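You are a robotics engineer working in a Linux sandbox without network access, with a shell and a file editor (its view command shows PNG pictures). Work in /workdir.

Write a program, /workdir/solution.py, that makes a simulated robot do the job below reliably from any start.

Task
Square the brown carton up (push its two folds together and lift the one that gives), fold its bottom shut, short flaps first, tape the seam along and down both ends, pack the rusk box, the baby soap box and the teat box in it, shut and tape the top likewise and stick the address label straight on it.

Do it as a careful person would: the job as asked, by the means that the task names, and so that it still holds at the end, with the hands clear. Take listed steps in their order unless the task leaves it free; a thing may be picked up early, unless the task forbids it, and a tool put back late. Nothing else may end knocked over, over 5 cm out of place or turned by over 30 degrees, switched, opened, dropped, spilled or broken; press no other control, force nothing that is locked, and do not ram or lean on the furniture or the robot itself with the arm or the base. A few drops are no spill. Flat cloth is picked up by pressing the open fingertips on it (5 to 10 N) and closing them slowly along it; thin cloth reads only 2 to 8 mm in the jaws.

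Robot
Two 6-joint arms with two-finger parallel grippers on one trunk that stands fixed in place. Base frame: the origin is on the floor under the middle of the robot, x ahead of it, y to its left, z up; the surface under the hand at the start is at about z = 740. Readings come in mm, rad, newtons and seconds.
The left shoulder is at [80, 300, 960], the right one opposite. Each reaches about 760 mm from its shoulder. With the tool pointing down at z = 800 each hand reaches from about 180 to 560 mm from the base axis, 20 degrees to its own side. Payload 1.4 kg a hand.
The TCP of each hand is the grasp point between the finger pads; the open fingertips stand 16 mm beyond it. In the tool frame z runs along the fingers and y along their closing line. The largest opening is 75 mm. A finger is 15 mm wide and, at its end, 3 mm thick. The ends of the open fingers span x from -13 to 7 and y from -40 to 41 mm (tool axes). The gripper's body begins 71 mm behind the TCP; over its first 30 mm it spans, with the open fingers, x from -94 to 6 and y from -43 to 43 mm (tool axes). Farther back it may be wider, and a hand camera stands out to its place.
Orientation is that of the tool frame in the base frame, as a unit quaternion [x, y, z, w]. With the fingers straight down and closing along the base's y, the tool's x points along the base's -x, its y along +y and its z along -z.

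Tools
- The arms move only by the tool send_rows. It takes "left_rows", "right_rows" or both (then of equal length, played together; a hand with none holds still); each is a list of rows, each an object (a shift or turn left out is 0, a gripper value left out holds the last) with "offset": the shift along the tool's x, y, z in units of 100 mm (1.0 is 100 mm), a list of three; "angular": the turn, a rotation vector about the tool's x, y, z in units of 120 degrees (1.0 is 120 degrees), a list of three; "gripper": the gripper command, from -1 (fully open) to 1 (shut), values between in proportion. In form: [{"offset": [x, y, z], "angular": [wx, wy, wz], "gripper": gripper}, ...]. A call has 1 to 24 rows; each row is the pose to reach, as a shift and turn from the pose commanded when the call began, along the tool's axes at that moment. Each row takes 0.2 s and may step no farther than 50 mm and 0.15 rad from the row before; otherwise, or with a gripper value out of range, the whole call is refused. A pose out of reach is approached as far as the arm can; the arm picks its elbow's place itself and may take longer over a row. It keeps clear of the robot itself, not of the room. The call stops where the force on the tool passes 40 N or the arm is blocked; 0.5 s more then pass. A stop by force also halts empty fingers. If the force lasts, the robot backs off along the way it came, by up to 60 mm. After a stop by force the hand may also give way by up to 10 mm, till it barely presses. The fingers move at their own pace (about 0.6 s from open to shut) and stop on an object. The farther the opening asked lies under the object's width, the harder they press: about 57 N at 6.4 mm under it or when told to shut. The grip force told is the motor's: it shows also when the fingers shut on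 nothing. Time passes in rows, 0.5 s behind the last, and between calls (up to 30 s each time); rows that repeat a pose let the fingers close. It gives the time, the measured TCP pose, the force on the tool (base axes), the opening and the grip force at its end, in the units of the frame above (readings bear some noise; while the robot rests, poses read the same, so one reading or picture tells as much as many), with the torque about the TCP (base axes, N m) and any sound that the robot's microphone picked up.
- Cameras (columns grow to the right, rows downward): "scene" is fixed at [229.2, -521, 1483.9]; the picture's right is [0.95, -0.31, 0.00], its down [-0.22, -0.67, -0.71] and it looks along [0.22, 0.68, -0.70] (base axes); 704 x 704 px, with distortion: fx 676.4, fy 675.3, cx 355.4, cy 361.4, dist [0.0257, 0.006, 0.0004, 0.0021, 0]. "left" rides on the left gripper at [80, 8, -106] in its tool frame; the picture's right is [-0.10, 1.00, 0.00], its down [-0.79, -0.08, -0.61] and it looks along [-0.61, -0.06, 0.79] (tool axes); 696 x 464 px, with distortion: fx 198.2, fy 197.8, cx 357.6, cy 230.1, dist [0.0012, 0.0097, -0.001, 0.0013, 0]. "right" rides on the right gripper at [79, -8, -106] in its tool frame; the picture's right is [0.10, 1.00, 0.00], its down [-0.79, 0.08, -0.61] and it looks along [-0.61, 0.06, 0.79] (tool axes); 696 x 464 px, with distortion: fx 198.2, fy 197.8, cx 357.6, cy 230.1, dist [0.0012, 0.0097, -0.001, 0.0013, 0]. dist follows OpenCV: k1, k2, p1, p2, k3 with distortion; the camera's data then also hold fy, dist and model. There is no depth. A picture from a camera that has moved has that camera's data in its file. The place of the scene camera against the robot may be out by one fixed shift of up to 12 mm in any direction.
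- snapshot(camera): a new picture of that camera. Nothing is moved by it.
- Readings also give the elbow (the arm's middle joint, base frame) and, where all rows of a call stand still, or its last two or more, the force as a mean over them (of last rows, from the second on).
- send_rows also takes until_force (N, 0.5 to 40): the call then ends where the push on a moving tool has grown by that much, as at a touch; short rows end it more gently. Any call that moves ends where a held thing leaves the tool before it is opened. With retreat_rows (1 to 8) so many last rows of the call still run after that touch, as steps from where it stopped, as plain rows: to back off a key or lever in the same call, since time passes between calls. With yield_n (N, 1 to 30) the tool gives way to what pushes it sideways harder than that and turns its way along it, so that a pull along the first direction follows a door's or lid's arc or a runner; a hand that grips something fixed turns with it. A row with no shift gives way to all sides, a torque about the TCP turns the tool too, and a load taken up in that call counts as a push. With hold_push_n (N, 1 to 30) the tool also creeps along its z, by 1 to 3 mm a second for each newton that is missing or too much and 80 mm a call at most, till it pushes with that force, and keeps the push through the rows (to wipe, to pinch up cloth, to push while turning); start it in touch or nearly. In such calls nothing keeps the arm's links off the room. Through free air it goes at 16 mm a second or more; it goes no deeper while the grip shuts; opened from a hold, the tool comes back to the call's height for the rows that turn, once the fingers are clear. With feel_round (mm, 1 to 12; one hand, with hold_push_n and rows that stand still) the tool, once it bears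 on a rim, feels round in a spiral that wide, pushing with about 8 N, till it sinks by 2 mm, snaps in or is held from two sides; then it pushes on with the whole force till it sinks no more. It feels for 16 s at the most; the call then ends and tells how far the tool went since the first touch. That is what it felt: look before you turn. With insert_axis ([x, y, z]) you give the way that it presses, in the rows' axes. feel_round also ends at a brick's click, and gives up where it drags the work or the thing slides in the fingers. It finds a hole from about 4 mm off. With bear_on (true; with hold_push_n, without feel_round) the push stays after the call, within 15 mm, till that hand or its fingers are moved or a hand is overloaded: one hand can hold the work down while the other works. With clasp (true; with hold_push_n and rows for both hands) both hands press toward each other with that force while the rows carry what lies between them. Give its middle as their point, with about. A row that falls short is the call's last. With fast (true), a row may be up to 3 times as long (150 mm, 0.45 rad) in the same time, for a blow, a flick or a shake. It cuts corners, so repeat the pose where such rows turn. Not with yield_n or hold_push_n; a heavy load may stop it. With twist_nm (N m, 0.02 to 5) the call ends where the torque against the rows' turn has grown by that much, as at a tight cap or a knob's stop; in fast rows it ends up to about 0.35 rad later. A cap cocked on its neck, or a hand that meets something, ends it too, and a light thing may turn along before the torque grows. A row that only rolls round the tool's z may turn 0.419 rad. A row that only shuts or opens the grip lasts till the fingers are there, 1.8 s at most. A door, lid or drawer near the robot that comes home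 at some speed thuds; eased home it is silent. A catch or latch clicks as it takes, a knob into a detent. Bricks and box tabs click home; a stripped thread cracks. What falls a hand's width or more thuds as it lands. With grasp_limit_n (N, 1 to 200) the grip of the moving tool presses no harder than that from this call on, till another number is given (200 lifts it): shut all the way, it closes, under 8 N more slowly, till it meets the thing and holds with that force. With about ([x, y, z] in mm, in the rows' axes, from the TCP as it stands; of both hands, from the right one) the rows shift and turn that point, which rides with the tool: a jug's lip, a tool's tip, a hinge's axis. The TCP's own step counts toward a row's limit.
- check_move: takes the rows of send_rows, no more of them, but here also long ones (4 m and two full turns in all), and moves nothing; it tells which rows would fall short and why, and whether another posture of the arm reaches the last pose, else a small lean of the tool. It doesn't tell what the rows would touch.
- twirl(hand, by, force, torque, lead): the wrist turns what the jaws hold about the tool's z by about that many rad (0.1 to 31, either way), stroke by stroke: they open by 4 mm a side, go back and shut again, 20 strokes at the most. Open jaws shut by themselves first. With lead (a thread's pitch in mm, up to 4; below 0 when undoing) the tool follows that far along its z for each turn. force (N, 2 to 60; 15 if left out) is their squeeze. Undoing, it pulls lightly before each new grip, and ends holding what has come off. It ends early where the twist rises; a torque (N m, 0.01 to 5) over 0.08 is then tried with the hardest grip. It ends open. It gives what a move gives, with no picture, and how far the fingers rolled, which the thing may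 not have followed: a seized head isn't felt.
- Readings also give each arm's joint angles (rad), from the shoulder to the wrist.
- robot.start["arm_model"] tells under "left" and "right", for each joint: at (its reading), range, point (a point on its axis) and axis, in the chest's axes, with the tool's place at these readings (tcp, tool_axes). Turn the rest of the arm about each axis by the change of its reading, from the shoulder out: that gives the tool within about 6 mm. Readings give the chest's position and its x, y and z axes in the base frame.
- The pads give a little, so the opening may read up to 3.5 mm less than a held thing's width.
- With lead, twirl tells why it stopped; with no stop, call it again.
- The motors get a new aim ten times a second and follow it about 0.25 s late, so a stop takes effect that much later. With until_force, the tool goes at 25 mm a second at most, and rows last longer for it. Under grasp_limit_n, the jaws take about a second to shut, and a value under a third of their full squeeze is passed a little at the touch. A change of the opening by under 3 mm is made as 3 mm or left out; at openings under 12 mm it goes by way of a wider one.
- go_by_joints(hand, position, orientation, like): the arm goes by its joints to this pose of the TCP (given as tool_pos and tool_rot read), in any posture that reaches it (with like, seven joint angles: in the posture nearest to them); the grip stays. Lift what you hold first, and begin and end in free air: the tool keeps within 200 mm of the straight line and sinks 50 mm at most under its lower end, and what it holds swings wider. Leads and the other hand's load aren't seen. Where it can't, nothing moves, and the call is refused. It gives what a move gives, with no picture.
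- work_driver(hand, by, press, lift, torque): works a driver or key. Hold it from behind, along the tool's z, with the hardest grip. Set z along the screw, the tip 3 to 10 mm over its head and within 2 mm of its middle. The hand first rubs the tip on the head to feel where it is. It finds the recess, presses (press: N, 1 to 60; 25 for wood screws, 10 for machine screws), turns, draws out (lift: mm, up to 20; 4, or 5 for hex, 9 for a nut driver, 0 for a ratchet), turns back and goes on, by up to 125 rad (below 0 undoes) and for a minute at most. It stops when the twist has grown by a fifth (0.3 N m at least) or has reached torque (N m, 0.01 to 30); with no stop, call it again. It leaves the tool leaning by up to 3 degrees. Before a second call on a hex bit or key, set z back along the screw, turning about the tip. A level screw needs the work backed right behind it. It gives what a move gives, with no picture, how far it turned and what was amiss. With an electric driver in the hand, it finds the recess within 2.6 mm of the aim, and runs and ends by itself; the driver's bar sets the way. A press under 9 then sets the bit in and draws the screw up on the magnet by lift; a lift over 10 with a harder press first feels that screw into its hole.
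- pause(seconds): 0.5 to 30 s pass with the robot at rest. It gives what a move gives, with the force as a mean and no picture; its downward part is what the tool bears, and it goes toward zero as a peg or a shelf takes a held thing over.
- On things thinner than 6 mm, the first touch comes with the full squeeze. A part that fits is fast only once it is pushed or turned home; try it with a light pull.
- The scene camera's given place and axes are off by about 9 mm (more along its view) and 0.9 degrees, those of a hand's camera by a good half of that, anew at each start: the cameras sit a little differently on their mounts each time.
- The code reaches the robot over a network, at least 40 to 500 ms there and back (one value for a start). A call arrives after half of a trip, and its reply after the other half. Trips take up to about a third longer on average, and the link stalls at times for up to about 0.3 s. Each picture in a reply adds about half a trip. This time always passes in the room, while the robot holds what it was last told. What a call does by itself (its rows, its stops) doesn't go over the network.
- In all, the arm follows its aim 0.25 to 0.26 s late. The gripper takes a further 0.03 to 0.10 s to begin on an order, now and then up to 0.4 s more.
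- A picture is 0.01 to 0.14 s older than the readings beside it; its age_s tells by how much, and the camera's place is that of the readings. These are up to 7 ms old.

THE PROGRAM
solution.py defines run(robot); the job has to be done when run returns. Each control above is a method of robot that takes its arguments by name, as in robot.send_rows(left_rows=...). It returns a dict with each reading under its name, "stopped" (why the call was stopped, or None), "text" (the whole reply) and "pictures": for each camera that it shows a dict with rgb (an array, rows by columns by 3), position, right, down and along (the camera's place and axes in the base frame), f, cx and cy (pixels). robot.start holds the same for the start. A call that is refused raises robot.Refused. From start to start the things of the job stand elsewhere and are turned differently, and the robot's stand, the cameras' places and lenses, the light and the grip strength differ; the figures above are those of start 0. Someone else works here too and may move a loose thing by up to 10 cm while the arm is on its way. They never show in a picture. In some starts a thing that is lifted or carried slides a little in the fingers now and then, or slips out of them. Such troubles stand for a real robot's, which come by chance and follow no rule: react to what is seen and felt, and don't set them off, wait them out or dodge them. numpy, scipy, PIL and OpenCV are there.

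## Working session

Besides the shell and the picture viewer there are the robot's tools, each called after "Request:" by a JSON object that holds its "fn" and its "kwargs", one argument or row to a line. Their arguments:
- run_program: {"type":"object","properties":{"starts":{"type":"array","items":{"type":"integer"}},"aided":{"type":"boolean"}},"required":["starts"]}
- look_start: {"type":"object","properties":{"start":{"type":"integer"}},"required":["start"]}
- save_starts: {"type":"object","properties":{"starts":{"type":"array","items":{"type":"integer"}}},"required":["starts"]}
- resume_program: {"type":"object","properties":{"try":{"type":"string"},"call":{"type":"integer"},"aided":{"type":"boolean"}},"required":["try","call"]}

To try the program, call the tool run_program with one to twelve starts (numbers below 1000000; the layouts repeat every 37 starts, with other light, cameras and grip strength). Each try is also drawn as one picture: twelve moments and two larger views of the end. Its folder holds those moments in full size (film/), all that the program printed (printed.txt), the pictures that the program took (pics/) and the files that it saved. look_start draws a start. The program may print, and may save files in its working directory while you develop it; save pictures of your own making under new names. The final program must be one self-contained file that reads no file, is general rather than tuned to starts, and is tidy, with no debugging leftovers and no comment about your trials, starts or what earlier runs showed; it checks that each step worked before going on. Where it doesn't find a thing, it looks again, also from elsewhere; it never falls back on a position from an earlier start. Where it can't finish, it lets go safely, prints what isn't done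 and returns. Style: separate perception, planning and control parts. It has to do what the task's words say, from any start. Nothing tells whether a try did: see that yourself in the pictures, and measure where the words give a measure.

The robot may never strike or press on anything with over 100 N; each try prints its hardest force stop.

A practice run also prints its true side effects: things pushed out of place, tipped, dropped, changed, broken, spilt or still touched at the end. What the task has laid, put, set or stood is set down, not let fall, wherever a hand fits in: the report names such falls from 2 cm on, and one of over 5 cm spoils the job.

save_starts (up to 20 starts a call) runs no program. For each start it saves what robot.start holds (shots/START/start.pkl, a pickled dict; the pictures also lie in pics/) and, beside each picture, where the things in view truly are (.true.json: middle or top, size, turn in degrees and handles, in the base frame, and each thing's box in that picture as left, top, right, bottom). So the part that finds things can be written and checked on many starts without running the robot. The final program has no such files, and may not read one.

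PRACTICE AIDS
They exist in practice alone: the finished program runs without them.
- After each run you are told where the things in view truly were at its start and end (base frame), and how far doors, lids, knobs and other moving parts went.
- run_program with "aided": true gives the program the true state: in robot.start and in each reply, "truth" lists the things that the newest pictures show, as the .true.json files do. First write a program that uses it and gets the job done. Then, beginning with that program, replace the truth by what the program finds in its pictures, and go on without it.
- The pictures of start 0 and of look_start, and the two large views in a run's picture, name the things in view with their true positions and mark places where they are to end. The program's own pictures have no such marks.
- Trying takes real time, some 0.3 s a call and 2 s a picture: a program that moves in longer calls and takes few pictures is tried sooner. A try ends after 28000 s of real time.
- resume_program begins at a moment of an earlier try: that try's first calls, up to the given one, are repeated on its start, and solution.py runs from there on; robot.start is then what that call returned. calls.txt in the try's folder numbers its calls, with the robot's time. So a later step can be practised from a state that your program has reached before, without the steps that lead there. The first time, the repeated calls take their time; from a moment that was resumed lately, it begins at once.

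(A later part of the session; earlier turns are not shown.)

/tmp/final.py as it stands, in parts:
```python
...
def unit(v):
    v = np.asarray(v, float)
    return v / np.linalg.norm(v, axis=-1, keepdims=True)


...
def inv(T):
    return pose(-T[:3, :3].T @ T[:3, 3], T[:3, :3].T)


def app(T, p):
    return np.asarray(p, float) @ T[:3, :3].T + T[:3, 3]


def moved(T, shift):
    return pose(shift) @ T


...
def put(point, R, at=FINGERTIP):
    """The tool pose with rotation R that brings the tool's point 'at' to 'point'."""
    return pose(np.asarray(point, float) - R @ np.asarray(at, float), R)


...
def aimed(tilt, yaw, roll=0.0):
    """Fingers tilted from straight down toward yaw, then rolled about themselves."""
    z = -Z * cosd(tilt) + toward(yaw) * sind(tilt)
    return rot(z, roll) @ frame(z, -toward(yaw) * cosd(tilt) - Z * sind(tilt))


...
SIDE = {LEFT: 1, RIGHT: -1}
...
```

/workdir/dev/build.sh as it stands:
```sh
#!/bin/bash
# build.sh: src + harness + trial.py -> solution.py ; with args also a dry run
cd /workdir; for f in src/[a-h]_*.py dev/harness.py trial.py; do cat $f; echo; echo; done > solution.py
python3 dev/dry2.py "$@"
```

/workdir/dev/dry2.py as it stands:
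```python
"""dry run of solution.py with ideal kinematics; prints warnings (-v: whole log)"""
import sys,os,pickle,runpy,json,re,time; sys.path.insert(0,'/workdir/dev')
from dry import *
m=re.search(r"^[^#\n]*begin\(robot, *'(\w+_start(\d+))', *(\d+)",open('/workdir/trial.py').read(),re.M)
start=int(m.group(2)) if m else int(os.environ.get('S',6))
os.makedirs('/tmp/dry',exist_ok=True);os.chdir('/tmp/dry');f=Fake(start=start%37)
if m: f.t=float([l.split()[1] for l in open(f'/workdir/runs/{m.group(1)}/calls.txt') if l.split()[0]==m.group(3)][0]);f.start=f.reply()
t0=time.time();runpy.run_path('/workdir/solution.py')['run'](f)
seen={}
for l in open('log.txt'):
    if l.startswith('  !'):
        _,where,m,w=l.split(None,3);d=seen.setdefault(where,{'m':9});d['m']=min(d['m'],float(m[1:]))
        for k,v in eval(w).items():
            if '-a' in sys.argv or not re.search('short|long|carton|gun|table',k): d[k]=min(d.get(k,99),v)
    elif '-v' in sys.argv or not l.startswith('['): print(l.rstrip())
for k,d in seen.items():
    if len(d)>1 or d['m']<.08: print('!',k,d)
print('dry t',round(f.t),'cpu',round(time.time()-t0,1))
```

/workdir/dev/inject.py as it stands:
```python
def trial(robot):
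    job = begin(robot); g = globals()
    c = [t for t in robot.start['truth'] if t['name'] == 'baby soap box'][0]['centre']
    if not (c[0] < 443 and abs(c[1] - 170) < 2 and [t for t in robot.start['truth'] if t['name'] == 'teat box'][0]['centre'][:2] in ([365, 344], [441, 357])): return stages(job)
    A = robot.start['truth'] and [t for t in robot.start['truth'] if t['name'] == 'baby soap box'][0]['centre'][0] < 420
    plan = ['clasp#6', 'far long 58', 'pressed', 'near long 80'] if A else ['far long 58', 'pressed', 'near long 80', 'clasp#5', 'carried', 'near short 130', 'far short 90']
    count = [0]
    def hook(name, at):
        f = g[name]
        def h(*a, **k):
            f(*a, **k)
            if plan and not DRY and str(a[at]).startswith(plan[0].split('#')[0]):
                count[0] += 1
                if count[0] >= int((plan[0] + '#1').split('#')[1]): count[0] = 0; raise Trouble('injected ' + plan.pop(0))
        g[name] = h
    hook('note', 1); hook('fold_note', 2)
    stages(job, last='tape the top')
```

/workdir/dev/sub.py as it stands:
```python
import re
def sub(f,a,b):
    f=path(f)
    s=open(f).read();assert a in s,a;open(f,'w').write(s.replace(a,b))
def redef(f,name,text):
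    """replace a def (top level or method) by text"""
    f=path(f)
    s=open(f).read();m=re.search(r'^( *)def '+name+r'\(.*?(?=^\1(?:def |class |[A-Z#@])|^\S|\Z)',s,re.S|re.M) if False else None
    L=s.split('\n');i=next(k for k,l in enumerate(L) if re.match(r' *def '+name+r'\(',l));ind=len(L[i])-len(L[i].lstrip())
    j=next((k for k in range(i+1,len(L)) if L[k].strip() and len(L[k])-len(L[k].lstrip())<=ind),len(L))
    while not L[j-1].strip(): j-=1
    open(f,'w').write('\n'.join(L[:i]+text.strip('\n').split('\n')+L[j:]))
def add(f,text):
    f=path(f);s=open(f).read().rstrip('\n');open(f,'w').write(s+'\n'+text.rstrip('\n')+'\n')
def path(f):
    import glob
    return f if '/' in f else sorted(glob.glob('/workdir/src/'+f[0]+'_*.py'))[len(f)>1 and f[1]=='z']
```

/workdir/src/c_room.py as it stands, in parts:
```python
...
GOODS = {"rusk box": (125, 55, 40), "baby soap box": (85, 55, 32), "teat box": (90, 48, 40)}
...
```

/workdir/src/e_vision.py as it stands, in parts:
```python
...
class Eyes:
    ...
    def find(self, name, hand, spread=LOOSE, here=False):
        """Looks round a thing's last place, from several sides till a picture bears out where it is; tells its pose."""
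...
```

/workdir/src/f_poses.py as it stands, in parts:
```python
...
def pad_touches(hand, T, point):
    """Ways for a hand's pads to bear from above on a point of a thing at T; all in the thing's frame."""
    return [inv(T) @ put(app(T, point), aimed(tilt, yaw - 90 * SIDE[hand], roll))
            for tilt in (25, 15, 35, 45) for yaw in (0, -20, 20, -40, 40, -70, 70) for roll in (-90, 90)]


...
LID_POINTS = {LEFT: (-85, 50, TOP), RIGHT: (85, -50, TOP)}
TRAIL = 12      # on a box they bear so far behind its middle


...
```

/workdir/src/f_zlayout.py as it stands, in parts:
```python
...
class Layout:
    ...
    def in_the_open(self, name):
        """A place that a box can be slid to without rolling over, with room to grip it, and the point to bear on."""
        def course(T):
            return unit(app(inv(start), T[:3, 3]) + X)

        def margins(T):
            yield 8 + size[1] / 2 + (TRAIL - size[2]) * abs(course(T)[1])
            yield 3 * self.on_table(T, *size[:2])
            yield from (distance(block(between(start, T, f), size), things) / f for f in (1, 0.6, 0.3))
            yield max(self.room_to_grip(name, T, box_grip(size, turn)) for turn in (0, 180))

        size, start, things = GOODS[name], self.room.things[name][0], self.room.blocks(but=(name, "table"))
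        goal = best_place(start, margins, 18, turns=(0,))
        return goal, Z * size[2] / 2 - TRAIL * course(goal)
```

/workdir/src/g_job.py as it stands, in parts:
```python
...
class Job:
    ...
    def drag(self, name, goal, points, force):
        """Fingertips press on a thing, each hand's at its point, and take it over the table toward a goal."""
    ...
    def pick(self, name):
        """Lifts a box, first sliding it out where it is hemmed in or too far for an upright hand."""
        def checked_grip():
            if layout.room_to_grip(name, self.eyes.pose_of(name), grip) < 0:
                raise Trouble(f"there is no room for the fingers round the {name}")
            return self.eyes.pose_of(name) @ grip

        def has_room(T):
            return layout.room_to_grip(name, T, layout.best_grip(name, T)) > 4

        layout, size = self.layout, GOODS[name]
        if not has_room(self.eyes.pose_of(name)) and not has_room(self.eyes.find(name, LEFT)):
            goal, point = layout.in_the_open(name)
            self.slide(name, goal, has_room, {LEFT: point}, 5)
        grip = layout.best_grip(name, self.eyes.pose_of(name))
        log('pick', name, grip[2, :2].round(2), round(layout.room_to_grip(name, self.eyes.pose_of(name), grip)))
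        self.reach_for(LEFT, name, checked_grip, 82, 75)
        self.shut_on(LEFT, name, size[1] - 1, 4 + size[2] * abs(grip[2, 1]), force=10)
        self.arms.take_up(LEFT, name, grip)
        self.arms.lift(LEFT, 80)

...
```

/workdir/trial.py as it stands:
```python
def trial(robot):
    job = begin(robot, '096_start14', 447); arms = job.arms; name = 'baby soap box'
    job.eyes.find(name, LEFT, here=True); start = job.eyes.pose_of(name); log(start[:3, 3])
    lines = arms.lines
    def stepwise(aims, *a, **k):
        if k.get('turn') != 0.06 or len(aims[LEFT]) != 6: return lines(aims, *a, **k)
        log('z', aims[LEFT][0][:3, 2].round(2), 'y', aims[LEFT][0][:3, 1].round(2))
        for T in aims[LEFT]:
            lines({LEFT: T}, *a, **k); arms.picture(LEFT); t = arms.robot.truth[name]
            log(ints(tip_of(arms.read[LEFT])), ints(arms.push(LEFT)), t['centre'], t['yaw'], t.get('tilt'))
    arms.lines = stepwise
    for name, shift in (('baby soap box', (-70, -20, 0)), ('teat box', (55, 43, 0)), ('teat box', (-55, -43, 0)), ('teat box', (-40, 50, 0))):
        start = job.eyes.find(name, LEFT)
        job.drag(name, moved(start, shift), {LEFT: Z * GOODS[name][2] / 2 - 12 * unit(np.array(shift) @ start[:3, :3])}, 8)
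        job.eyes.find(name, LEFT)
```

```bash
cd /workdir && cat runs/098*/log.txt | cut -c1-150 | sed 's/\.0//g'
```

```text
@448 trial l baby [45,45] [-1,3,0]1 
[456.9 229.5 756. ]
@449 trial l baby [46,45] [-1,3,0]1 
higher left -1.4
z [ 0.4 -0.5 -0.8] y [-0.5  0.6 -0.7]
[469,232,769] [-2,4,-5] [458, 227, 756] -93 0
[448,225,769] [-3,2,-6] [457, 226, 756] -93 0
[435,221,769] [-4,4,-5] [456, 226, 756] -93 0
[420,218,769] [-3,1,-6] [453, 226, 759] -93 6
[392,218,756] [-3,5,4] [460, 223, 756] -93 0
[375,215,754] [-1,3,2] [460, 223, 756] -93 0
[910] slid bb=90 fb=90 lb=90 lw=88 d[-1,-1,0] 0.1deg t90
@468 trial l baby [3,48] [-1,3,0]0 
@471 trial l baby [34,35] [-2,1,0]-1 
@473 trial l teat [54,55] [-3,3,0]0 
higher left -1.6
z [ 0.  -0.4 -0.9] y [ 0.   0.9 -0.4]
[353,340,778] [0,0,-8] [365, 344, 760] -52 0
[363,347,778] [3,3,-6] [374, 348, 760] -52 0
[376,357,778] [3,3,-7] [388, 357, 760] -52 0
[386,365,777] [3,3,-6] [398, 364, 760] -52 0
[398,373,778] [3,3,-7] [410, 373, 760] -52 0
[410,381,777] [2,3,-7] [422, 381, 760] -52 0
[939] slid Le[-17,-18,11]F[2,3,-7] fb=90 lb=90 lw=88 d[-1,-1,0] 0.1deg t90
@492 trial l teat [48,48] [-4,2,0]0 
@494 trial l teat [49,51] [-3,1,0]0 
higher left -1.2
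z [ 0.  -0.4 -0.9] y [ 0.   0.9 -0.4]
[429,390,778] [0,0,-7] [422, 381, 760] -52 0
[413,377,779] [-2,0,-5] [407, 369, 760] -52 0
[402,369,779] [-2,0,-6] [396, 361, 760] -52 0
[391,360,779] [-2,0,-5] [385, 352, 760] -52 0
[380,351,779] [-2,0,-5] [374, 344, 760] -52 0
[369,343,779] [-2,0,-5] [363, 335, 760] -52 0
[958] slid Le[4,-4,4]F[-2,0,-5] bb=90 fb=90 lb=90 lw=88 d[-1,-1,0] 0.1deg t90
@513 trial l teat [51,54] [-3,1,0]0 
@515 trial l teat [49,48] [-3,1,0]0 
higher left -1.7
z [ 0.  -0.4 -0.9] y [ 0.   0.9 -0.4]
[368,326,778] [0,0,-7] [363, 334, 760] -52 0
[361,334,778] [-2,4,-6] [357, 339, 760] -52 0
[352,343,778] [-2,5,-6] [348, 347, 760] -52 0
[344,352,778] [-2,5,-6] [340, 357, 760] -52 0
[335,362,778] [-2,5,-5] [331, 367, 760] -52 0
[327,372,778] [-2,5,-6] [322, 377, 760] -52 0
[977] slid Le[0,-19,9]F[-2,5,-6] bb=90 fb=90 lb=90 lw=88 d[-1,-1,0] 0.1deg t90
@534 trial l teat [51,48] [-4,2,0]0 
```

```bash
cd /workdir && python3 - <<'E'
s=open('trial.py').read()
s=s[:s.index("    for name, shift")]+'''    for tilt, shift in ((35, (-30, -10, 0)), (25, (-40, -10, 0)), (45, (0, 35, 0)), (35, (0, -35, 0)), (5, (0, -35, 0))):
        globals()['pad_touches'] = lambda hand, T, point: [inv(T) @ put(app(T, point), aimed(tilt, yaw - 90 * SIDE[hand], roll)) for yaw in (0, -20, 20, -40, 40, -70, 70) for roll in (-90, 90)]
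        start = job.eyes.find(name, LEFT, here=True)
        job.drag(name, moved(start, shift), {LEFT: Z * GOODS[name][2] / 2 - 6 * unit(np.array(shift) @ start[:3, :3])}, 8)
'''
open('trial.py','w').write(s)
E
dev/build.sh 2>&1 | tail -1
```

```text
dry t 1004 cpu 1.0
```

Request:
{"fn": "resume_program", "kwargs": {
  "try": "096_start14",
  "call": 447,
  "aided": true
}}

```text
start 14: the program ran to its end; ended at 976 s after 92 calls; force stops 0; side effects: none; picture: runs/099_start14/film.png
truly, at the start (base frame, mm): brown carton middle [386.0, -45.0, 742.0], turned -90.0 degrees; rusk box middle [296.0, 170.0, 760.0], turned -90.0 degrees; brown carton inside top [341.0, -45.0, 818.0], turned -90.0 degrees; baby soap box middle [391.0, 170.0, 756.0], turned -90.0 degrees; teat box middle [365.0, 344.0, 760.0], turned -52.0 degrees; address label middle [520.0, 190.0, 815.0], turned -90.0 degrees; brown carton left bottom flap middle [301.0, -10.0, 748.0], turned to 0.0 degrees (shut 90.0, open 0.0); brown carton front bottom flap middle [297.0, -45.0, 742.0], turned to 0.0 degrees (shut 90.0, open 0.0); brown carton left wall middle [386.0, -10.0, 748.0], turned to 2.0 degrees (shut 90.0, open 0.0); brown carton back bottom flap middle [297.0, -195.0, 751.0], turned to 0.0 degrees (shut 90.0, open 0.0); brown carton back wall middle [386.0, -195.0, 751.0], turned to 178.0 degrees (shut 90.0, open 0.0); brown carton right bottom flap middle [301.0, -230.0, 744.0], turned to -0.0 degrees (shut 90.0, open 0.0); brown carton left top flap middle [471.0, -10.0, 748.0], turned to 0.0 degrees (shut 90.0, open 0.0); brown carton right wall middle [386.0, -230.0, 744.0], turned to 2.0 degrees (shut 90.0, open 0.0); brown carton front top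 flap middle [475.0, -45.0, 742.0], turned to 0.0 degrees (shut 90.0, open 0.0); label feeder middle [546.0, 190.0, 777.0], turned -90.0 degrees
truly, at the end (base frame, mm): brown carton middle [362.0, -120.0, 792.0], turned -175.0 degrees; baby soap box middle [392.0, 151.0, 756.0], turned -94.0 degrees; teat box middle [365.0, 344.0, 760.0], turned -52.0 degrees; address label middle [520.0, 190.0, 815.0], turned -90.0 degrees; brown carton back wall middle [343.0, 33.0, 792.0], turned to 92.5 degrees (shut 90.0, open 0.0); brown carton back top flap middle [343.0, 32.0, 881.0], turned to 0.6 degrees (shut 90.0, open 0.0); label feeder middle [546.0, 190.0, 777.0], turned -90.0 degrees; blue tape gun middle [392.0, -451.0, 769.0], turned -95.0 degrees; brown carton back bottom flap middle [346.0, -5.0, 742.0], turned to 90.2 degrees (shut 90.0, open 0.0); brown carton left top flap middle [464.0, -34.0, 877.0], turned to 0.2 degrees (shut 90.0, open 0.0); brown carton left wall middle [464.0, -34.0, 792.0], turned to 87.5 degrees (shut 90.0, open 0.0); brown carton left bottom flap middle [426.0, -39.0, 746.0], turned to 89.9 degrees (shut 90.0, open 0.0); brown carton front bottom flap middle [359.0, -82.0, 742.0], turned to 90.2 degrees (shut 90.0, open 0.0); brown carton right top flap middle [242.0, -53.0, 877.0], turned to 1.2 degrees (shut 90.0, open 0.0); brown carton right wall middle [241.0, -53.0, 792.0], turned to 87.5 degrees (shut 90.0, open 0.0); brown carton front top flap middle [362.0, -120.0, 881.0], turned to 0.5 degrees (shut 90.0, open 0.0)
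truly, parts that move: brown carton left bottom flap turns from 90 (shut) to 0 (open) degrees: 0 at the start, 0 to 89.9 on the way, 89.9 at the end; brown carton front bottom flap turns from 90 (shut) to 0 (open) degrees: 0 at the start, 0 to 90.2 on the way, 90.2 at the end; brown carton left wall turns from 90 (shut) to 0 (open) degrees: 2 at the start, 2 to 87.5 on the way, 87.5 at the end; brown carton back bottom flap turns from 90 (shut) to 0 (open) degrees: 0 at the start, 0 to 90.2 on the way, 90.2 at the end; brown carton back wall turns from 90 (shut) to 0 (open) degrees: 178 at the start, 92.5 to 178 on the way, 92.5 at the end; brown carton right bottom flap turns from 90 (shut) to 0 (open) degrees: -0 at the start, -0 to -0 on the way, -0 at the end; brown carton left top flap turns from 90 (shut) to 0 (open) degrees: 0 at the start, 0 to 0.2 on the way, 0.2 at the end; brown carton right wall turns from 90 (shut) to 0 (open) degrees: 2 at the start, 2 to 87.5 on the way, 87.5 at the end
```

```bash
cd /workdir && cat runs/099*/log.txt | grep -v "slid\|higher\|^@" | cut -c1-150 | sed 's/\.0//g'
```

```text
[457.  229.4 756. ]
z [ 0.3 -0.4 -0.9] y [-0.6  0.7 -0.5]
[462,230,769] [-1,2,-6] [459, 226, 756] -93 0
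[453,227,769] [-4,1,-6] [452, 224, 756] -93 0
[448,225,769] [-4,1,-5] [447, 222, 756] -93 0
[442,223,769] [-4,2,-4] [441, 219, 756] -93 0
[436,221,769] [-4,2,-4] [435, 217, 756] -93 0
[430,218,769] [-5,3,-4] [429, 214, 756] -93 0
z [ 0.3 -0.1 -0.9] y [-0.9  0.3 -0.3]
[435,215,769] [-3,2,-3] [431, 213, 756] -93 0
[426,214,768] [-6,1,-3] [425, 212, 756] -93 0
[418,211,768] [-6,2,-2] [417, 210, 756] -93 0
[408,209,768] [-5,1,-4] [408, 207, 756] -93 0
[400,207,768] [-5,1,-4] [400, 205, 756] -93 0
[392,205,768] [-5,1,-5] [393, 203, 756] -94 0
z [ 0.6 -0.2 -0.8] y [ 0.7 -0.3  0.6]
[390,198,770] [1,0,-8] [394, 203, 756] -94 0
[390,207,769] [-1,3,-7] [394, 204, 756] -94 0
[390,217,769] [0,2,-8] [394, 208, 756] -94 0
[390,221,769] [2,3,-10] [394, 211, 756] -94 0
[390,230,769] [1,2,-9] [394, 216, 756] -94 0
[390,236,769] [-3,3,-4] [394, 218, 756] -94 0
z [ 0.2 -0.5 -0.8] y [-0.3  0.8 -0.5]
[393,227,770] [-1,2,-5] [395, 216, 756] -94 0
[391,219,771] [0,-1,-5] [393, 209, 756] -94 0
[391,212,771] [0,-1,-6] [393, 202, 756] -94 0
[391,205,771] [0,-2,-7] [393, 195, 756] -94 0
[391,198,771] [0,-1,-6] [393, 188, 756] -94 0
[391,191,771] [0,-1,-6] [392, 181, 756] -94 0
z [ 0.  -0.1 -1. ] y [ 0.   1.  -0.1]
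[391,187,770] [0,0,-8] [392, 181, 756] -94 0
[390,180,771] [0,-4,-9] [392, 177, 756] -94 0
[390,174,770] [0,-4,-8] [393, 172, 756] -94 0
[390,168,770] [0,-4,-9] [392, 165, 756] -94 0
[390,160,770] [0,-4,-9] [393, 158, 756] -94 0
[390,153,771] [0,-4,-9] [392, 151, 756] -94 0
```

```bash
cd /workdir && python3 - <<'E'
import sys; sys.path.insert(0,'dev')
from sub import *
sub('fz','''        """A place that a box can be slid to without rolling over, with room to grip it, and the point to bear on."""
        def course(T):
            return unit(app(inv(start), T[:3, 3]) + X)

        def margins(T):
            yield 8 + size[1] / 2 + (TRAIL - size[2]) * abs(course(T)[1])
''','''        """A place with room to grip a box, and where to bear on the box to slide it there without rolling it over."""
        def margins(T):
''')
sub('fz','TRAIL * course(goal)','8 * unit(app(inv(start), goal[:3, 3]) + X)')
sub('f','''TRAIL = 12      # on a box they bear so far behind its middle
''','')
sub('f','for tilt in (25, 15, 35, 45) for yaw in (0, -20','for tilt in (25, 15, 34) for yaw in (0, -20')
sub('g','{LEFT: point}, 5)','{LEFT: point}, 8)')
E
cp dev/inject.py trial.py; for s in 1 33; do S=$s dev/build.sh 2>&1 | grep -E "drag|dry|FAIL|TROUB"; done;  dev/build.sh 2>&1 | grep -E "drag|dry|FAIL|TROUB"
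```

```text
dry t 1053 cpu 48.4
! drag:1787 {'m': 0.23, 'l:baby soap box': -15, 'l:teat box': -15}
! drag:1792 {'m': 0.31, 'l:baby soap box': -16, 'l:teat box': -19}
! drag:1795 {'m': 0.34, 'l:baby soap box': 1, 'l:teat box': -8}
dry t 1078 cpu 32.0
dry t 942 cpu 17.5
```

Request:
{"fn": "run_program", "kwargs": {
  "starts": [14,17,1,27,24,29,31,32,34,35,36],
  "aided": true
}}

```text
start 14: the program ran to its end; ended at 739 s after 352 calls; force stops 0; side effects: none; picture: runs/100_start14/film.png
truly, at the start (base frame, mm): brown carton middle [386.0, -45.0, 742.0], turned -90.0 degrees; rusk box middle [296.0, 170.0, 760.0], turned -90.0 degrees; brown carton inside top [341.0, -45.0, 818.0], turned -90.0 degrees; baby soap box middle [391.0, 170.0, 756.0], turned -90.0 degrees; teat box middle [365.0, 344.0, 760.0], turned -52.0 degrees; address label middle [520.0, 190.0, 815.0], turned -90.0 degrees; brown carton left bottom flap middle [301.0, -10.0, 748.0], turned to 0.0 degrees (shut 90.0, open 0.0); brown carton front bottom flap middle [297.0, -45.0, 742.0], turned to 0.0 degrees (shut 90.0, open 0.0); brown carton left wall middle [386.0, -10.0, 748.0], turned to 2.0 degrees (shut 90.0, open 0.0); brown carton back bottom flap middle [297.0, -195.0, 751.0], turned to 0.0 degrees (shut 90.0, open 0.0); brown carton back wall middle [386.0, -195.0, 751.0], turned to 178.0 degrees (shut 90.0, open 0.0); brown carton right bottom flap middle [301.0, -230.0, 744.0], turned to -0.0 degrees (shut 90.0, open 0.0); brown carton left top flap middle [471.0, -10.0, 748.0], turned to 0.0 degrees (shut 90.0, open 0.0); brown carton right wall middle [386.0, -230.0, 744.0], turned to 2.0 degrees (shut 90.0, open 0.0); brown carton front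 top flap middle [475.0, -45.0, 742.0], turned to 0.0 degrees (shut 90.0, open 0.0); label feeder middle [546.0, 190.0, 777.0], turned -90.0 degrees
truly, at the end (base frame, mm): brown carton middle [329.0, -142.0, 792.0], turned -177.0 degrees; rusk box middle [296.0, 170.0, 760.0], turned -90.0 degrees; baby soap box middle [391.0, 170.0, 756.0], turned -90.0 degrees; teat box middle [365.0, 344.0, 760.0], turned -52.0 degrees; address label middle [520.0, 190.0, 815.0], turned -90.0 degrees; blue tape gun middle [397.0, -439.0, 769.0], turned -96.0 degrees; brown carton front top flap middle [329.0, -142.0, 881.0], turned to 0.1 degrees (shut 90.0, open 0.0); label feeder middle [546.0, 190.0, 777.0], turned -90.0 degrees; brown carton back top flap middle [313.0, 10.0, 881.0], turned to 1.5 degrees (shut 90.0, open 0.0); brown carton left top flap middle [432.0, -59.0, 877.0], turned to 0.2 degrees (shut 90.0, open 0.0); brown carton front bottom flap middle [326.0, -104.0, 742.0], turned to 90.1 degrees (shut 90.0, open 0.0); brown carton left wall middle [433.0, -59.0, 792.0], turned to 87.5 degrees (shut 90.0, open 0.0); brown carton right top flap middle [210.0, -72.0, 877.0], turned to 0.5 degrees (shut 90.0, open 0.0); brown carton back wall middle [313.0, 11.0, 792.0], turned to 92.5 degrees (shut 90.0, open 0.0); brown carton left bottom flap middle [395.0, -63.0, 746.0], turned to 89.8 degrees (shut 90.0, open 0.0); brown carton right wall middle [209.0, -72.0, 792.0], turned to 87.5 degrees (shut 90.0, open 0.0)
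truly, parts that move: brown carton left bottom flap turns from 90 (shut) to 0 (open) degrees: 0 at the start, -8.8 to 158.6 on the way, 89.8 at the end; brown carton front bottom flap turns from 90 (shut) to 0 (open) degrees: 0 at the start, -2.5 to 90.3 on the way, 90.1 at the end; brown carton left wall turns from 90 (shut) to 0 (open) degrees: 2 at the start, 2 to 135 on the way, 87.5 at the end; brown carton back bottom flap turns from 90 (shut) to 0 (open) degrees: 0 at the start, -1.4 to 90.3 on the way, 90.1 at the end; brown carton back wall turns from 90 (shut) to 0 (open) degrees: 178 at the start, 45 to 178 on the way, 92.5 at the end; brown carton right bottom flap turns from 90 (shut) to 0 (open) degrees: -0 at the start, -0.4 to 92.3 on the way, 89.8 at the end; brown carton left top flap turns from 90 (shut) to 0 (open) degrees: 0 at the start, 0 to 0.2 on the way, 0.2 at the end; brown carton right wall turns from 90 (shut) to 0 (open) degrees: 2 at the start, 2 to 135 on the way, 87.5 at the end
Trying to turn the carton over: injected clasp#6
Trying to turn the carton over: the carton is not to be seen
Trying to turn the carton over: the carton is not between the hands
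Trying to turn the carton over: the carton is not between the hands

start 17: the program ran to its end; ended at 585 s after 250 calls; force stops 0; side effects: none; picture: runs/100_start17/film.png
truly, at the start (base frame, mm): brown carton middle [434.0, -53.0, 742.0], turned -90.0 degrees; rusk box middle [329.0, 179.0, 760.0], turned -83.0 degrees; brown carton inside top [390.0, -53.0, 818.0], turned -90.0 degrees; baby soap box middle [441.0, 170.0, 756.0], turned -90.0 degrees; teat box middle [441.0, 357.0, 760.0], turned -100.0 degrees; address label middle [570.0, 190.0, 815.0], turned -90.0 degrees; brown carton front bottom flap middle [345.0, -53.0, 742.0], turned to 0.0 degrees (shut 90.0, open 0.0); brown carton left bottom flap middle [349.0, -18.0, 748.0], turned to 0.0 degrees (shut 90.0, open 0.0); brown carton back bottom flap middle [345.0, -203.0, 751.0], turned to 0.0 degrees (shut 90.0, open 0.0); brown carton left wall middle [434.0, -18.0, 748.0], turned to 2.0 degrees (shut 90.0, open 0.0); brown carton back wall middle [433.0, -203.0, 751.0], turned to 178.0 degrees (shut 90.0, open 0.0); brown carton right bottom flap middle [348.0, -238.0, 744.0], turned to -0.0 degrees (shut 90.0, open 0.0); brown carton right wall middle [433.0, -238.0, 744.0], turned to 2.0 degrees (shut 90.0, open 0.0); brown carton left top flap middle [519.0, -18.0, 748.0], turned to 0.0 degrees (shut 90.0, open 0.0); brown carton front top flap middle [523.0, -53.0, 742.0], turned to 0.0 degrees (shut 90.0, open 0.0); brown carton back top flap middle [522.0, -203.0, 751.0], turned to 0.0 degrees (shut 90.0, open 0.0)
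truly, at the end (base frame, mm): brown carton middle [406.0, 279.0, 932.0], turned 19.0 degrees; rusk box middle [325.0, 178.0, 760.0], turned -80.0 degrees; baby soap box middle [441.0, 170.0, 756.0], turned -90.0 degrees; address label middle [570.0, 190.0, 815.0], turned -90.0 degrees; brown carton front bottom flap middle [385.0, 362.0, 908.0], turned to 1.4 degrees (shut 90.0, open 0.0); brown carton left bottom flap middle [356.0, 288.0, 824.0], turned to 88.3 degrees (shut 90.0, open 0.0); brown carton front top flap middle [427.0, 196.0, 955.0], turned to -0.1 degrees (shut 90.0, open 0.0); brown carton left wall middle [333.0, 232.0, 825.0], turned to 92.0 degrees (shut 90.0, open 0.0); brown carton right bottom flap middle [486.0, 338.0, 873.0], turned to 83.7 degrees (shut 90.0, open 0.0); blue tape gun middle [398.0, -444.0, 769.0], turned -96.0 degrees; brown carton back bottom flap middle [432.0, 333.0, 792.0], turned to 40.6 degrees (shut 90.0, open 0.0); brown carton left top flap middle [353.0, 152.0, 847.0], turned to 0.1 degrees (shut 90.0, open 0.0); brown carton right wall middle [533.0, 302.0, 897.0], turned to 92.0 degrees (shut 90.0, open 0.0); brown carton back wall middle [460.0, 254.0, 790.0], turned to 88.0 degrees (shut 90.0, open 0.0); brown carton right top flap middle [553.0, 222.0, 919.0], turned to 0.0 degrees (shut 90.0, open 0.0); brown carton back top flap middle [481.0, 171.0, 814.0], turned to 1.1 degrees (shut 90.0, open 0.0)
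truly, parts that move: brown carton front bottom flap turns from 90 (shut) to 0 (open) degrees: 0 at the start, 0 to 2.5 on the way, 1.4 at the end; brown carton left bottom flap turns from 90 (shut) to 0 (open) degrees: 0 at the start, -9.4 to 159.8 on the way, 88.3 at the end; brown carton back bottom flap turns from 90 (shut) to 0 (open) degrees: 0 at the start, -1.4 to 67.9 on the way, 40.6 at the end; brown carton left wall turns from 90 (shut) to 0 (open) degrees: 2 at the start, 2 to 135 on the way, 92 at the end; brown carton back wall turns from 90 (shut) to 0 (open) degrees: 178 at the start, 45 to 178 on the way, 88 at the end; brown carton right bottom flap turns from 90 (shut) to 0 (open) degrees: -0 at the start, -0.5 to 91 on the way, 83.7 at the end; brown carton right wall turns from 90 (shut) to 0 (open) degrees: 2 at the start, 2 to 135 on the way, 92 at the end; brown carton left top flap turns from 90 (shut) to 0 (open) degrees: 0 at the start, 0 to 0.1 on the way, 0.1 at the end
Trying to find the things: not found: teat box
Trying to fold the bottom: injected far long 58
Trying to fold the bottom: the carton is not to be seen
Trying to fold the bottom: the carton is not to be seen
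Trying to fold the bottom: the carton is not to be seen

start 1: the program ran to its end; ended at 1189 s after 585 calls; force stops 0; side effects: none; picture: runs/100_start1/film.png
truly, at the start (base frame, mm): brown carton middle [312.0, -163.0, 742.0], turned -135.0 degrees; rusk box middle [385.0, 76.0, 760.0], turned -127.0 degrees; brown carton inside top [280.0, -132.0, 818.0], turned -135.0 degrees; baby soap box middle [467.0, -15.0, 756.0], turned -135.0 degrees; teat box middle [554.0, 120.0, 760.0], turned -138.0 degrees; address label middle [573.0, -92.0, 815.0], turned -135.0 degrees; brown carton front top flap middle [375.0, -226.0, 742.0], turned to 0.0 degrees (shut 90.0, open 0.0); brown carton left top flap middle [397.0, -199.0, 748.0], turned to 0.0 degrees (shut 90.0, open 0.0); brown carton left wall middle [337.0, -139.0, 748.0], turned to 2.0 degrees (shut 90.0, open 0.0); brown carton back top flap middle [269.0, -332.0, 751.0], turned to 0.0 degrees (shut 90.0, open 0.0); brown carton back wall middle [206.0, -269.0, 751.0], turned to 178.0 degrees (shut 90.0, open 0.0); brown carton left bottom flap middle [277.0, -79.0, 748.0], turned to 0.0 degrees (shut 90.0, open 0.0); brown carton front bottom flap middle [249.0, -101.0, 742.0], turned to 0.0 degrees (shut 90.0, open 0.0); brown carton back bottom flap middle [143.0, -207.0, 751.0], turned to 0.0 degrees (shut 90.0, open 0.0); carton leaflet middle [518.0, -472.0, 873.0], turned -134.0 degrees; label feeder middle [591.0, -110.0, 777.0], turned -135.0 degrees
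truly, at the end (base frame, mm): brown carton middle [335.0, -261.0, 792.0], turned 130.0 degrees; address label middle [372.0, -229.0, 845.0], turned -141.0 degrees; brown carton left top flap middle [439.0, -267.0, 839.0], turned to 89.9 degrees (shut 90.0, open 0.0); brown carton front top flap middle [364.0, -236.0, 843.0], turned to 90.2 degrees (shut 90.0, open 0.0); brown carton left wall middle [464.0, -295.0, 792.0], turned to 88.2 degrees (shut 90.0, open 0.0); carton leaflet middle [518.0, -472.0, 873.0], turned -134.0 degrees; brown carton back top flap middle [421.0, -183.0, 843.0], turned to 90.2 degrees (shut 90.0, open 0.0); brown carton right top flap middle [346.0, -153.0, 839.0], turned to 89.9 degrees (shut 90.0, open 0.0); brown carton back wall middle [450.0, -159.0, 792.0], turned to 91.8 degrees (shut 90.0, open 0.0); brown carton back bottom flap middle [421.0, -183.0, 742.0], turned to 90.0 degrees (shut 90.0, open 0.0); brown carton right wall middle [321.0, -124.0, 792.0], turned to 88.2 degrees (shut 90.0, open 0.0); label feeder middle [591.0, -110.0, 777.0], turned -135.0 degrees; blue tape gun middle [28.0, -515.0, 769.0], turned -33.0 degrees
truly, parts that move: brown carton front top flap turns from 90 (shut) to 0 (open) degrees: 0 at the start, -1.2 to 90.3 on the way, 90.2 at the end; brown carton left top flap turns from 90 (shut) to 0 (open) degrees: 0 at the start, 0 to 92.8 on the way, 89.9 at the end; brown carton left wall turns from 90 (shut) to 0 (open) degrees: 2 at the start, 2 to 135 on the way, 88.2 at the end; brown carton back top flap turns from 90 (shut) to 0 (open) degrees: 0 at the start, 0 to 90.3 on the way, 90.2 at the end; brown carton back wall turns from 90 (shut) to 0 (open) degrees: 178 at the start, 45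 to 178 on the way, 91.8 at the end; brown carton left bottom flap turns from 90 (shut) to 0 (open) degrees: 0 at the start, -9.4 to 159.2 on the way, 89.7 at the end; brown carton front bottom flap turns from 90 (shut) to 0 (open) degrees: 0 at the start, -1.7 to 90.3 on the way, 90 at the end; brown carton back bottom flap turns from 90 (shut) to 0 (open) degrees: 0 at the start, -1.3 to 90.3 on the way, 90 at the end

start 27: the program ran to its end; ended at 1017 s after 512 calls; force stops 0; side effects: none; picture: runs/100_start27/film.png
truly, at the start (base frame, mm): brown carton middle [486.0, -45.0, 742.0], turned -90.0 degrees; rusk box middle [382.0, 170.0, 760.0], turned -90.0 degrees; brown carton inside top [441.0, -45.0, 818.0], turned -90.0 degrees; baby soap box middle [491.0, 179.0, 756.0], turned -90.0 degrees; teat box middle [446.0, 339.0, 760.0], turned -96.0 degrees; address label middle [620.0, 190.0, 815.0], turned -90.0 degrees; brown carton front bottom flap middle [397.0, -45.0, 742.0], turned to 0.0 degrees (shut 90.0, open 0.0); brown carton left bottom flap middle [401.0, -10.0, 748.0], turned to 0.0 degrees (shut 90.0, open 0.0); brown carton back bottom flap middle [397.0, -195.0, 751.0], turned to 0.0 degrees (shut 90.0, open 0.0); brown carton right bottom flap middle [401.0, -230.0, 744.0], turned to -0.0 degrees (shut 90.0, open 0.0); brown carton left wall middle [486.0, -10.0, 748.0], turned to 2.0 degrees (shut 90.0, open 0.0); brown carton back wall middle [486.0, -195.0, 751.0], turned to 178.0 degrees (shut 90.0, open 0.0); brown carton right wall middle [486.0, -230.0, 744.0], turned to 2.0 degrees (shut 90.0, open 0.0); label feeder middle [646.0, 190.0, 777.0], turned -90.0 degrees; brown carton left top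 flap middle [571.0, -10.0, 748.0], turned to 0.0 degrees (shut 90.0, open 0.0); brown carton front top flap middle [575.0, -45.0, 742.0], turned to 0.0 degrees (shut 90.0, open 0.0)
truly, at the end (base frame, mm): brown carton middle [416.0, -128.0, 792.0], turned 132.0 degrees; address label middle [452.0, -100.0, 845.0], turned -139.0 degrees; blue tape gun middle [504.0, -455.0, 769.0], turned -3.0 degrees; brown carton front top flap middle [444.0, -103.0, 843.0], turned to 90.3 degrees (shut 90.0, open 0.0); brown carton left top flap middle [520.0, -131.0, 839.0], turned to 89.9 degrees (shut 90.0, open 0.0); brown carton left wall middle [546.0, -159.0, 792.0], turned to 88.1 degrees (shut 90.0, open 0.0); brown carton front bottom flap middle [444.0, -103.0, 742.0], turned to 90.0 degrees (shut 90.0, open 0.0); brown carton back top flap middle [498.0, -48.0, 843.0], turned to 90.3 degrees (shut 90.0, open 0.0); brown carton right wall middle [397.0, 8.0, 792.0], turned to 88.1 degrees (shut 90.0, open 0.0); brown carton right top flap middle [423.0, -20.0, 839.0], turned to 90.0 degrees (shut 90.0, open 0.0); label feeder middle [646.0, 190.0, 777.0], turned -90.0 degrees; brown carton back wall middle [527.0, -22.0, 792.0], turned to 91.9 degrees (shut 90.0, open 0.0)
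truly, parts that move: brown carton front bottom flap turns from 90 (shut) to 0 (open) degrees: 0 at the start, -0.2 to 90.3 on the way, 90 at the end; brown carton left bottom flap turns from 90 (shut) to 0 (open) degrees: 0 at the start, -8.9 to 158.3 on the way, 89.7 at the end; brown carton back bottom flap turns from 90 (shut) to 0 (open) degrees: 0 at the start, -1.4 to 90.3 on the way, 90 at the end; brown carton right bottom flap turns from 90 (shut) to 0 (open) degrees: -0 at the start, -0 to 90 on the way, 89.7 at the end; brown carton left wall turns from 90 (shut) to 0 (open) degrees: 2 at the start, 2 to 135 on the way, 88.1 at the end; brown carton back wall turns from 90 (shut) to 0 (open) degrees: 178 at the start, 45 to 178 on the way, 91.9 at the end; brown carton right wall turns from 90 (shut) to 0 (open) degrees: 2 at the start, 2 to 135 on the way, 88.1 at the end; brown carton left top flap turns from 90 (shut) to 0 (open) degrees: 0 at the start, -0.6 to 90 on the way, 89.9 at the end

start 24: the program ran to its end; ended at 942 s after 521 calls; force stops 0; side effects: none; picture: runs/100_start24/film.png
truly, at the start (base frame, mm): brown carton middle [436.0, -45.0, 742.0], turned -90.0 degrees; rusk box middle [346.0, 174.0, 760.0], turned -87.0 degrees; brown carton inside top [391.0, -45.0, 818.0], turned -90.0 degrees; baby soap box middle [441.0, 170.0, 756.0], turned -90.0 degrees; teat box middle [403.0, 348.0, 760.0], turned -85.0 degrees; address label middle [570.0, 190.0, 815.0], turned -90.0 degrees; brown carton front bottom flap middle [347.0, -45.0, 742.0], turned to 0.0 degrees (shut 90.0, open 0.0); brown carton left bottom flap middle [351.0, -10.0, 748.0], turned to 0.0 degrees (shut 90.0, open 0.0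); brown carton back bottom flap middle [347.0, -195.0, 751.0], turned to 0.0 degrees (shut 90.0, open 0.0); brown carton left wall middle [436.0, -10.0, 748.0], turned to 2.0 degrees (shut 90.0, open 0.0); brown carton right bottom flap middle [351.0, -230.0, 744.0], turned to -0.0 degrees (shut 90.0, open 0.0); brown carton back wall middle [436.0, -195.0, 751.0], turned to 178.0 degrees (shut 90.0, open 0.0); brown carton right wall middle [436.0, -230.0, 744.0], turned to 2.0 degrees (shut 90.0, open 0.0); brown carton left top flap middle [521.0, -10.0, 748.0], turned to 0.0 degrees (shut 90.0, open 0.0); brown carton front top flap middle [525.0, -45.0, 742.0], turned to 0.0 degrees (shut 90.0, open 0.0); brown carton back top flap middle [525.0, -195.0, 751.0], turned to 0.0 degrees (shut 90.0, open 0.0)
truly, at the end (base frame, mm): brown carton middle [422.0, -125.0, 792.0], turned 133.0 degrees; address label middle [459.0, -92.0, 846.0], turned -136.0 degrees; blue tape gun middle [492.0, -442.0, 769.0], turned 2.0 degrees; brown carton front top flap middle [450.0, -99.0, 843.0], turned to 90.3 degrees (shut 90.0, open 0.0); brown carton left top flap middle [528.0, -125.0, 839.0], turned to 90.0 degrees (shut 90.0, open 0.0); brown carton left wall middle [554.0, -153.0, 792.0], turned to 89.3 degrees (shut 90.0, open 0.0); brown carton front bottom flap middle [450.0, -99.0, 742.0], turned to 90.0 degrees (shut 90.0, open 0.0); label feeder middle [596.0, 190.0, 777.0], turned -90.0 degrees; brown carton back top flap middle [505.0, -44.0, 843.0], turned to 90.2 degrees (shut 90.0, open 0.0); brown carton right wall middle [400.0, 10.0, 792.0], turned to 89.3 degrees (shut 90.0, open 0.0); brown carton right top flap middle [427.0, -18.0, 839.0], turned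 to 90.0 degrees (shut 90.0, open 0.0); brown carton back wall middle [532.0, -18.0, 792.0], turned to 90.7 degrees (shut 90.0, open 0.0); cooktop dial middle [20.0, 609.0, 887.0], turned to 210.0 degrees (shut 210.0, open 0.0)
truly, parts that move: brown carton front bottom flap turns from 90 (shut) to 0 (open) degrees: 0 at the start, -0.2 to 90.3 on the way, 90 at the end; brown carton left bottom flap turns from 90 (shut) to 0 (open) degrees: 0 at the start, -9.9 to 159.2 on the way, 89.7 at the end; brown carton back bottom flap turns from 90 (shut) to 0 (open) degrees: 0 at the start, -1.4 to 90.3 on the way, 90 at the end; brown carton left wall turns from 90 (shut) to 0 (open) degrees: 2 at the start, 2 to 135 on the way, 89.3 at the end; brown carton right bottom flap turns from 90 (shut) to 0 (open) degrees: -0 at the start, -0 to 90 on the way, 89.7 at the end; brown carton back wall turns from 90 (shut) to 0 (open) degrees: 178 at the start, 45 to 178 on the way, 90.7 at the end; brown carton right wall turns from 90 (shut) to 0 (open) degrees: 2 at the start, 2 to 135 on the way, 89.3 at the end; brown carton left top flap turns from 90 (shut) to 0 (open) degrees: 0 at the start, -1.8 to 92.4 on the way, 90 at the end

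start 29: the program ran to its end; ended at 1031 s after 576 calls; force stops 1, the hardest at 43 N; side effects: none; picture: runs/100_start29/film.png
truly, at the start (base frame, mm): brown carton middle [436.0, -45.0, 742.0], turned -90.0 degrees; rusk box middle [338.0, 173.0, 760.0], turned -96.0 degrees; brown carton inside top [391.0, -45.0, 818.0], turned -90.0 degrees; baby soap box middle [441.0, 170.0, 756.0], turned -90.0 degrees; teat box middle [430.0, 308.0, 760.0], turned -126.0 degrees; address label middle [570.0, 190.0, 815.0], turned -90.0 degrees; brown carton front bottom flap middle [347.0, -45.0, 742.0], turned to 0.0 degrees (shut 90.0, open 0.0); brown carton left bottom flap middle [351.0, -10.0, 748.0], turned to 0.0 degrees (shut 90.0, open 0.0); brown carton back bottom flap middle [347.0, -195.0, 751.0], turned to 0.0 degrees (shut 90.0, open 0.0); brown carton left wall middle [436.0, -10.0, 748.0], turned to 2.0 degrees (shut 90.0, open 0.0); brown carton right bottom flap middle [351.0, -230.0, 744.0], turned to -0.0 degrees (shut 90.0, open 0.0); brown carton back wall middle [436.0, -195.0, 751.0], turned to 178.0 degrees (shut 90.0, open 0.0); brown carton right wall middle [436.0, -230.0, 744.0], turned to 2.0 degrees (shut 90.0, open 0.0); brown carton left top flap middle [521.0, -10.0, 748.0], turned to 0.0 degrees (shut 90.0, open 0.0); brown carton front top flap middle [525.0, -45.0, 742.0], turned to 0.0 degrees (shut 90.0, open 0.0); brown carton back top flap middle [525.0, -195.0, 751.0], turned to 0.0 degrees (shut 90.0, open 0.0)
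truly, at the end (base frame, mm): brown carton middle [416.0, -130.0, 792.0], turned 133.0 degrees; address label middle [453.0, -97.0, 845.0], turned -137.0 degrees; blue tape gun middle [477.0, -448.0, 769.0], turned 8.0 degrees; brown carton front top flap middle [444.0, -104.0, 843.0], turned to 90.3 degrees (shut 90.0, open 0.0); brown carton left top flap middle [521.0, -132.0, 839.0], turned to 89.9 degrees (shut 90.0, open 0.0); brown carton left wall middle [547.0, -159.0, 792.0], turned to 89.2 degrees (shut 90.0, open 0.0); brown carton front bottom flap middle [444.0, -104.0, 742.0], turned to 90.0 degrees (shut 90.0, open 0.0); label feeder middle [596.0, 190.0, 777.0], turned -90.0 degrees; brown carton back top flap middle [499.0, -50.0, 843.0], turned to 90.2 degrees (shut 90.0, open 0.0); brown carton right top flap middle [422.0, -23.0, 839.0], turned to 90.0 degrees (shut 90.0, open 0.0); brown carton right wall middle [396.0, 5.0, 792.0], turned to 89.2 degrees (shut 90.0, open 0.0); brown carton back wall middle [528.0, -24.0, 792.0], turned to 90.8 degrees (shut 90.0, open 0.0)
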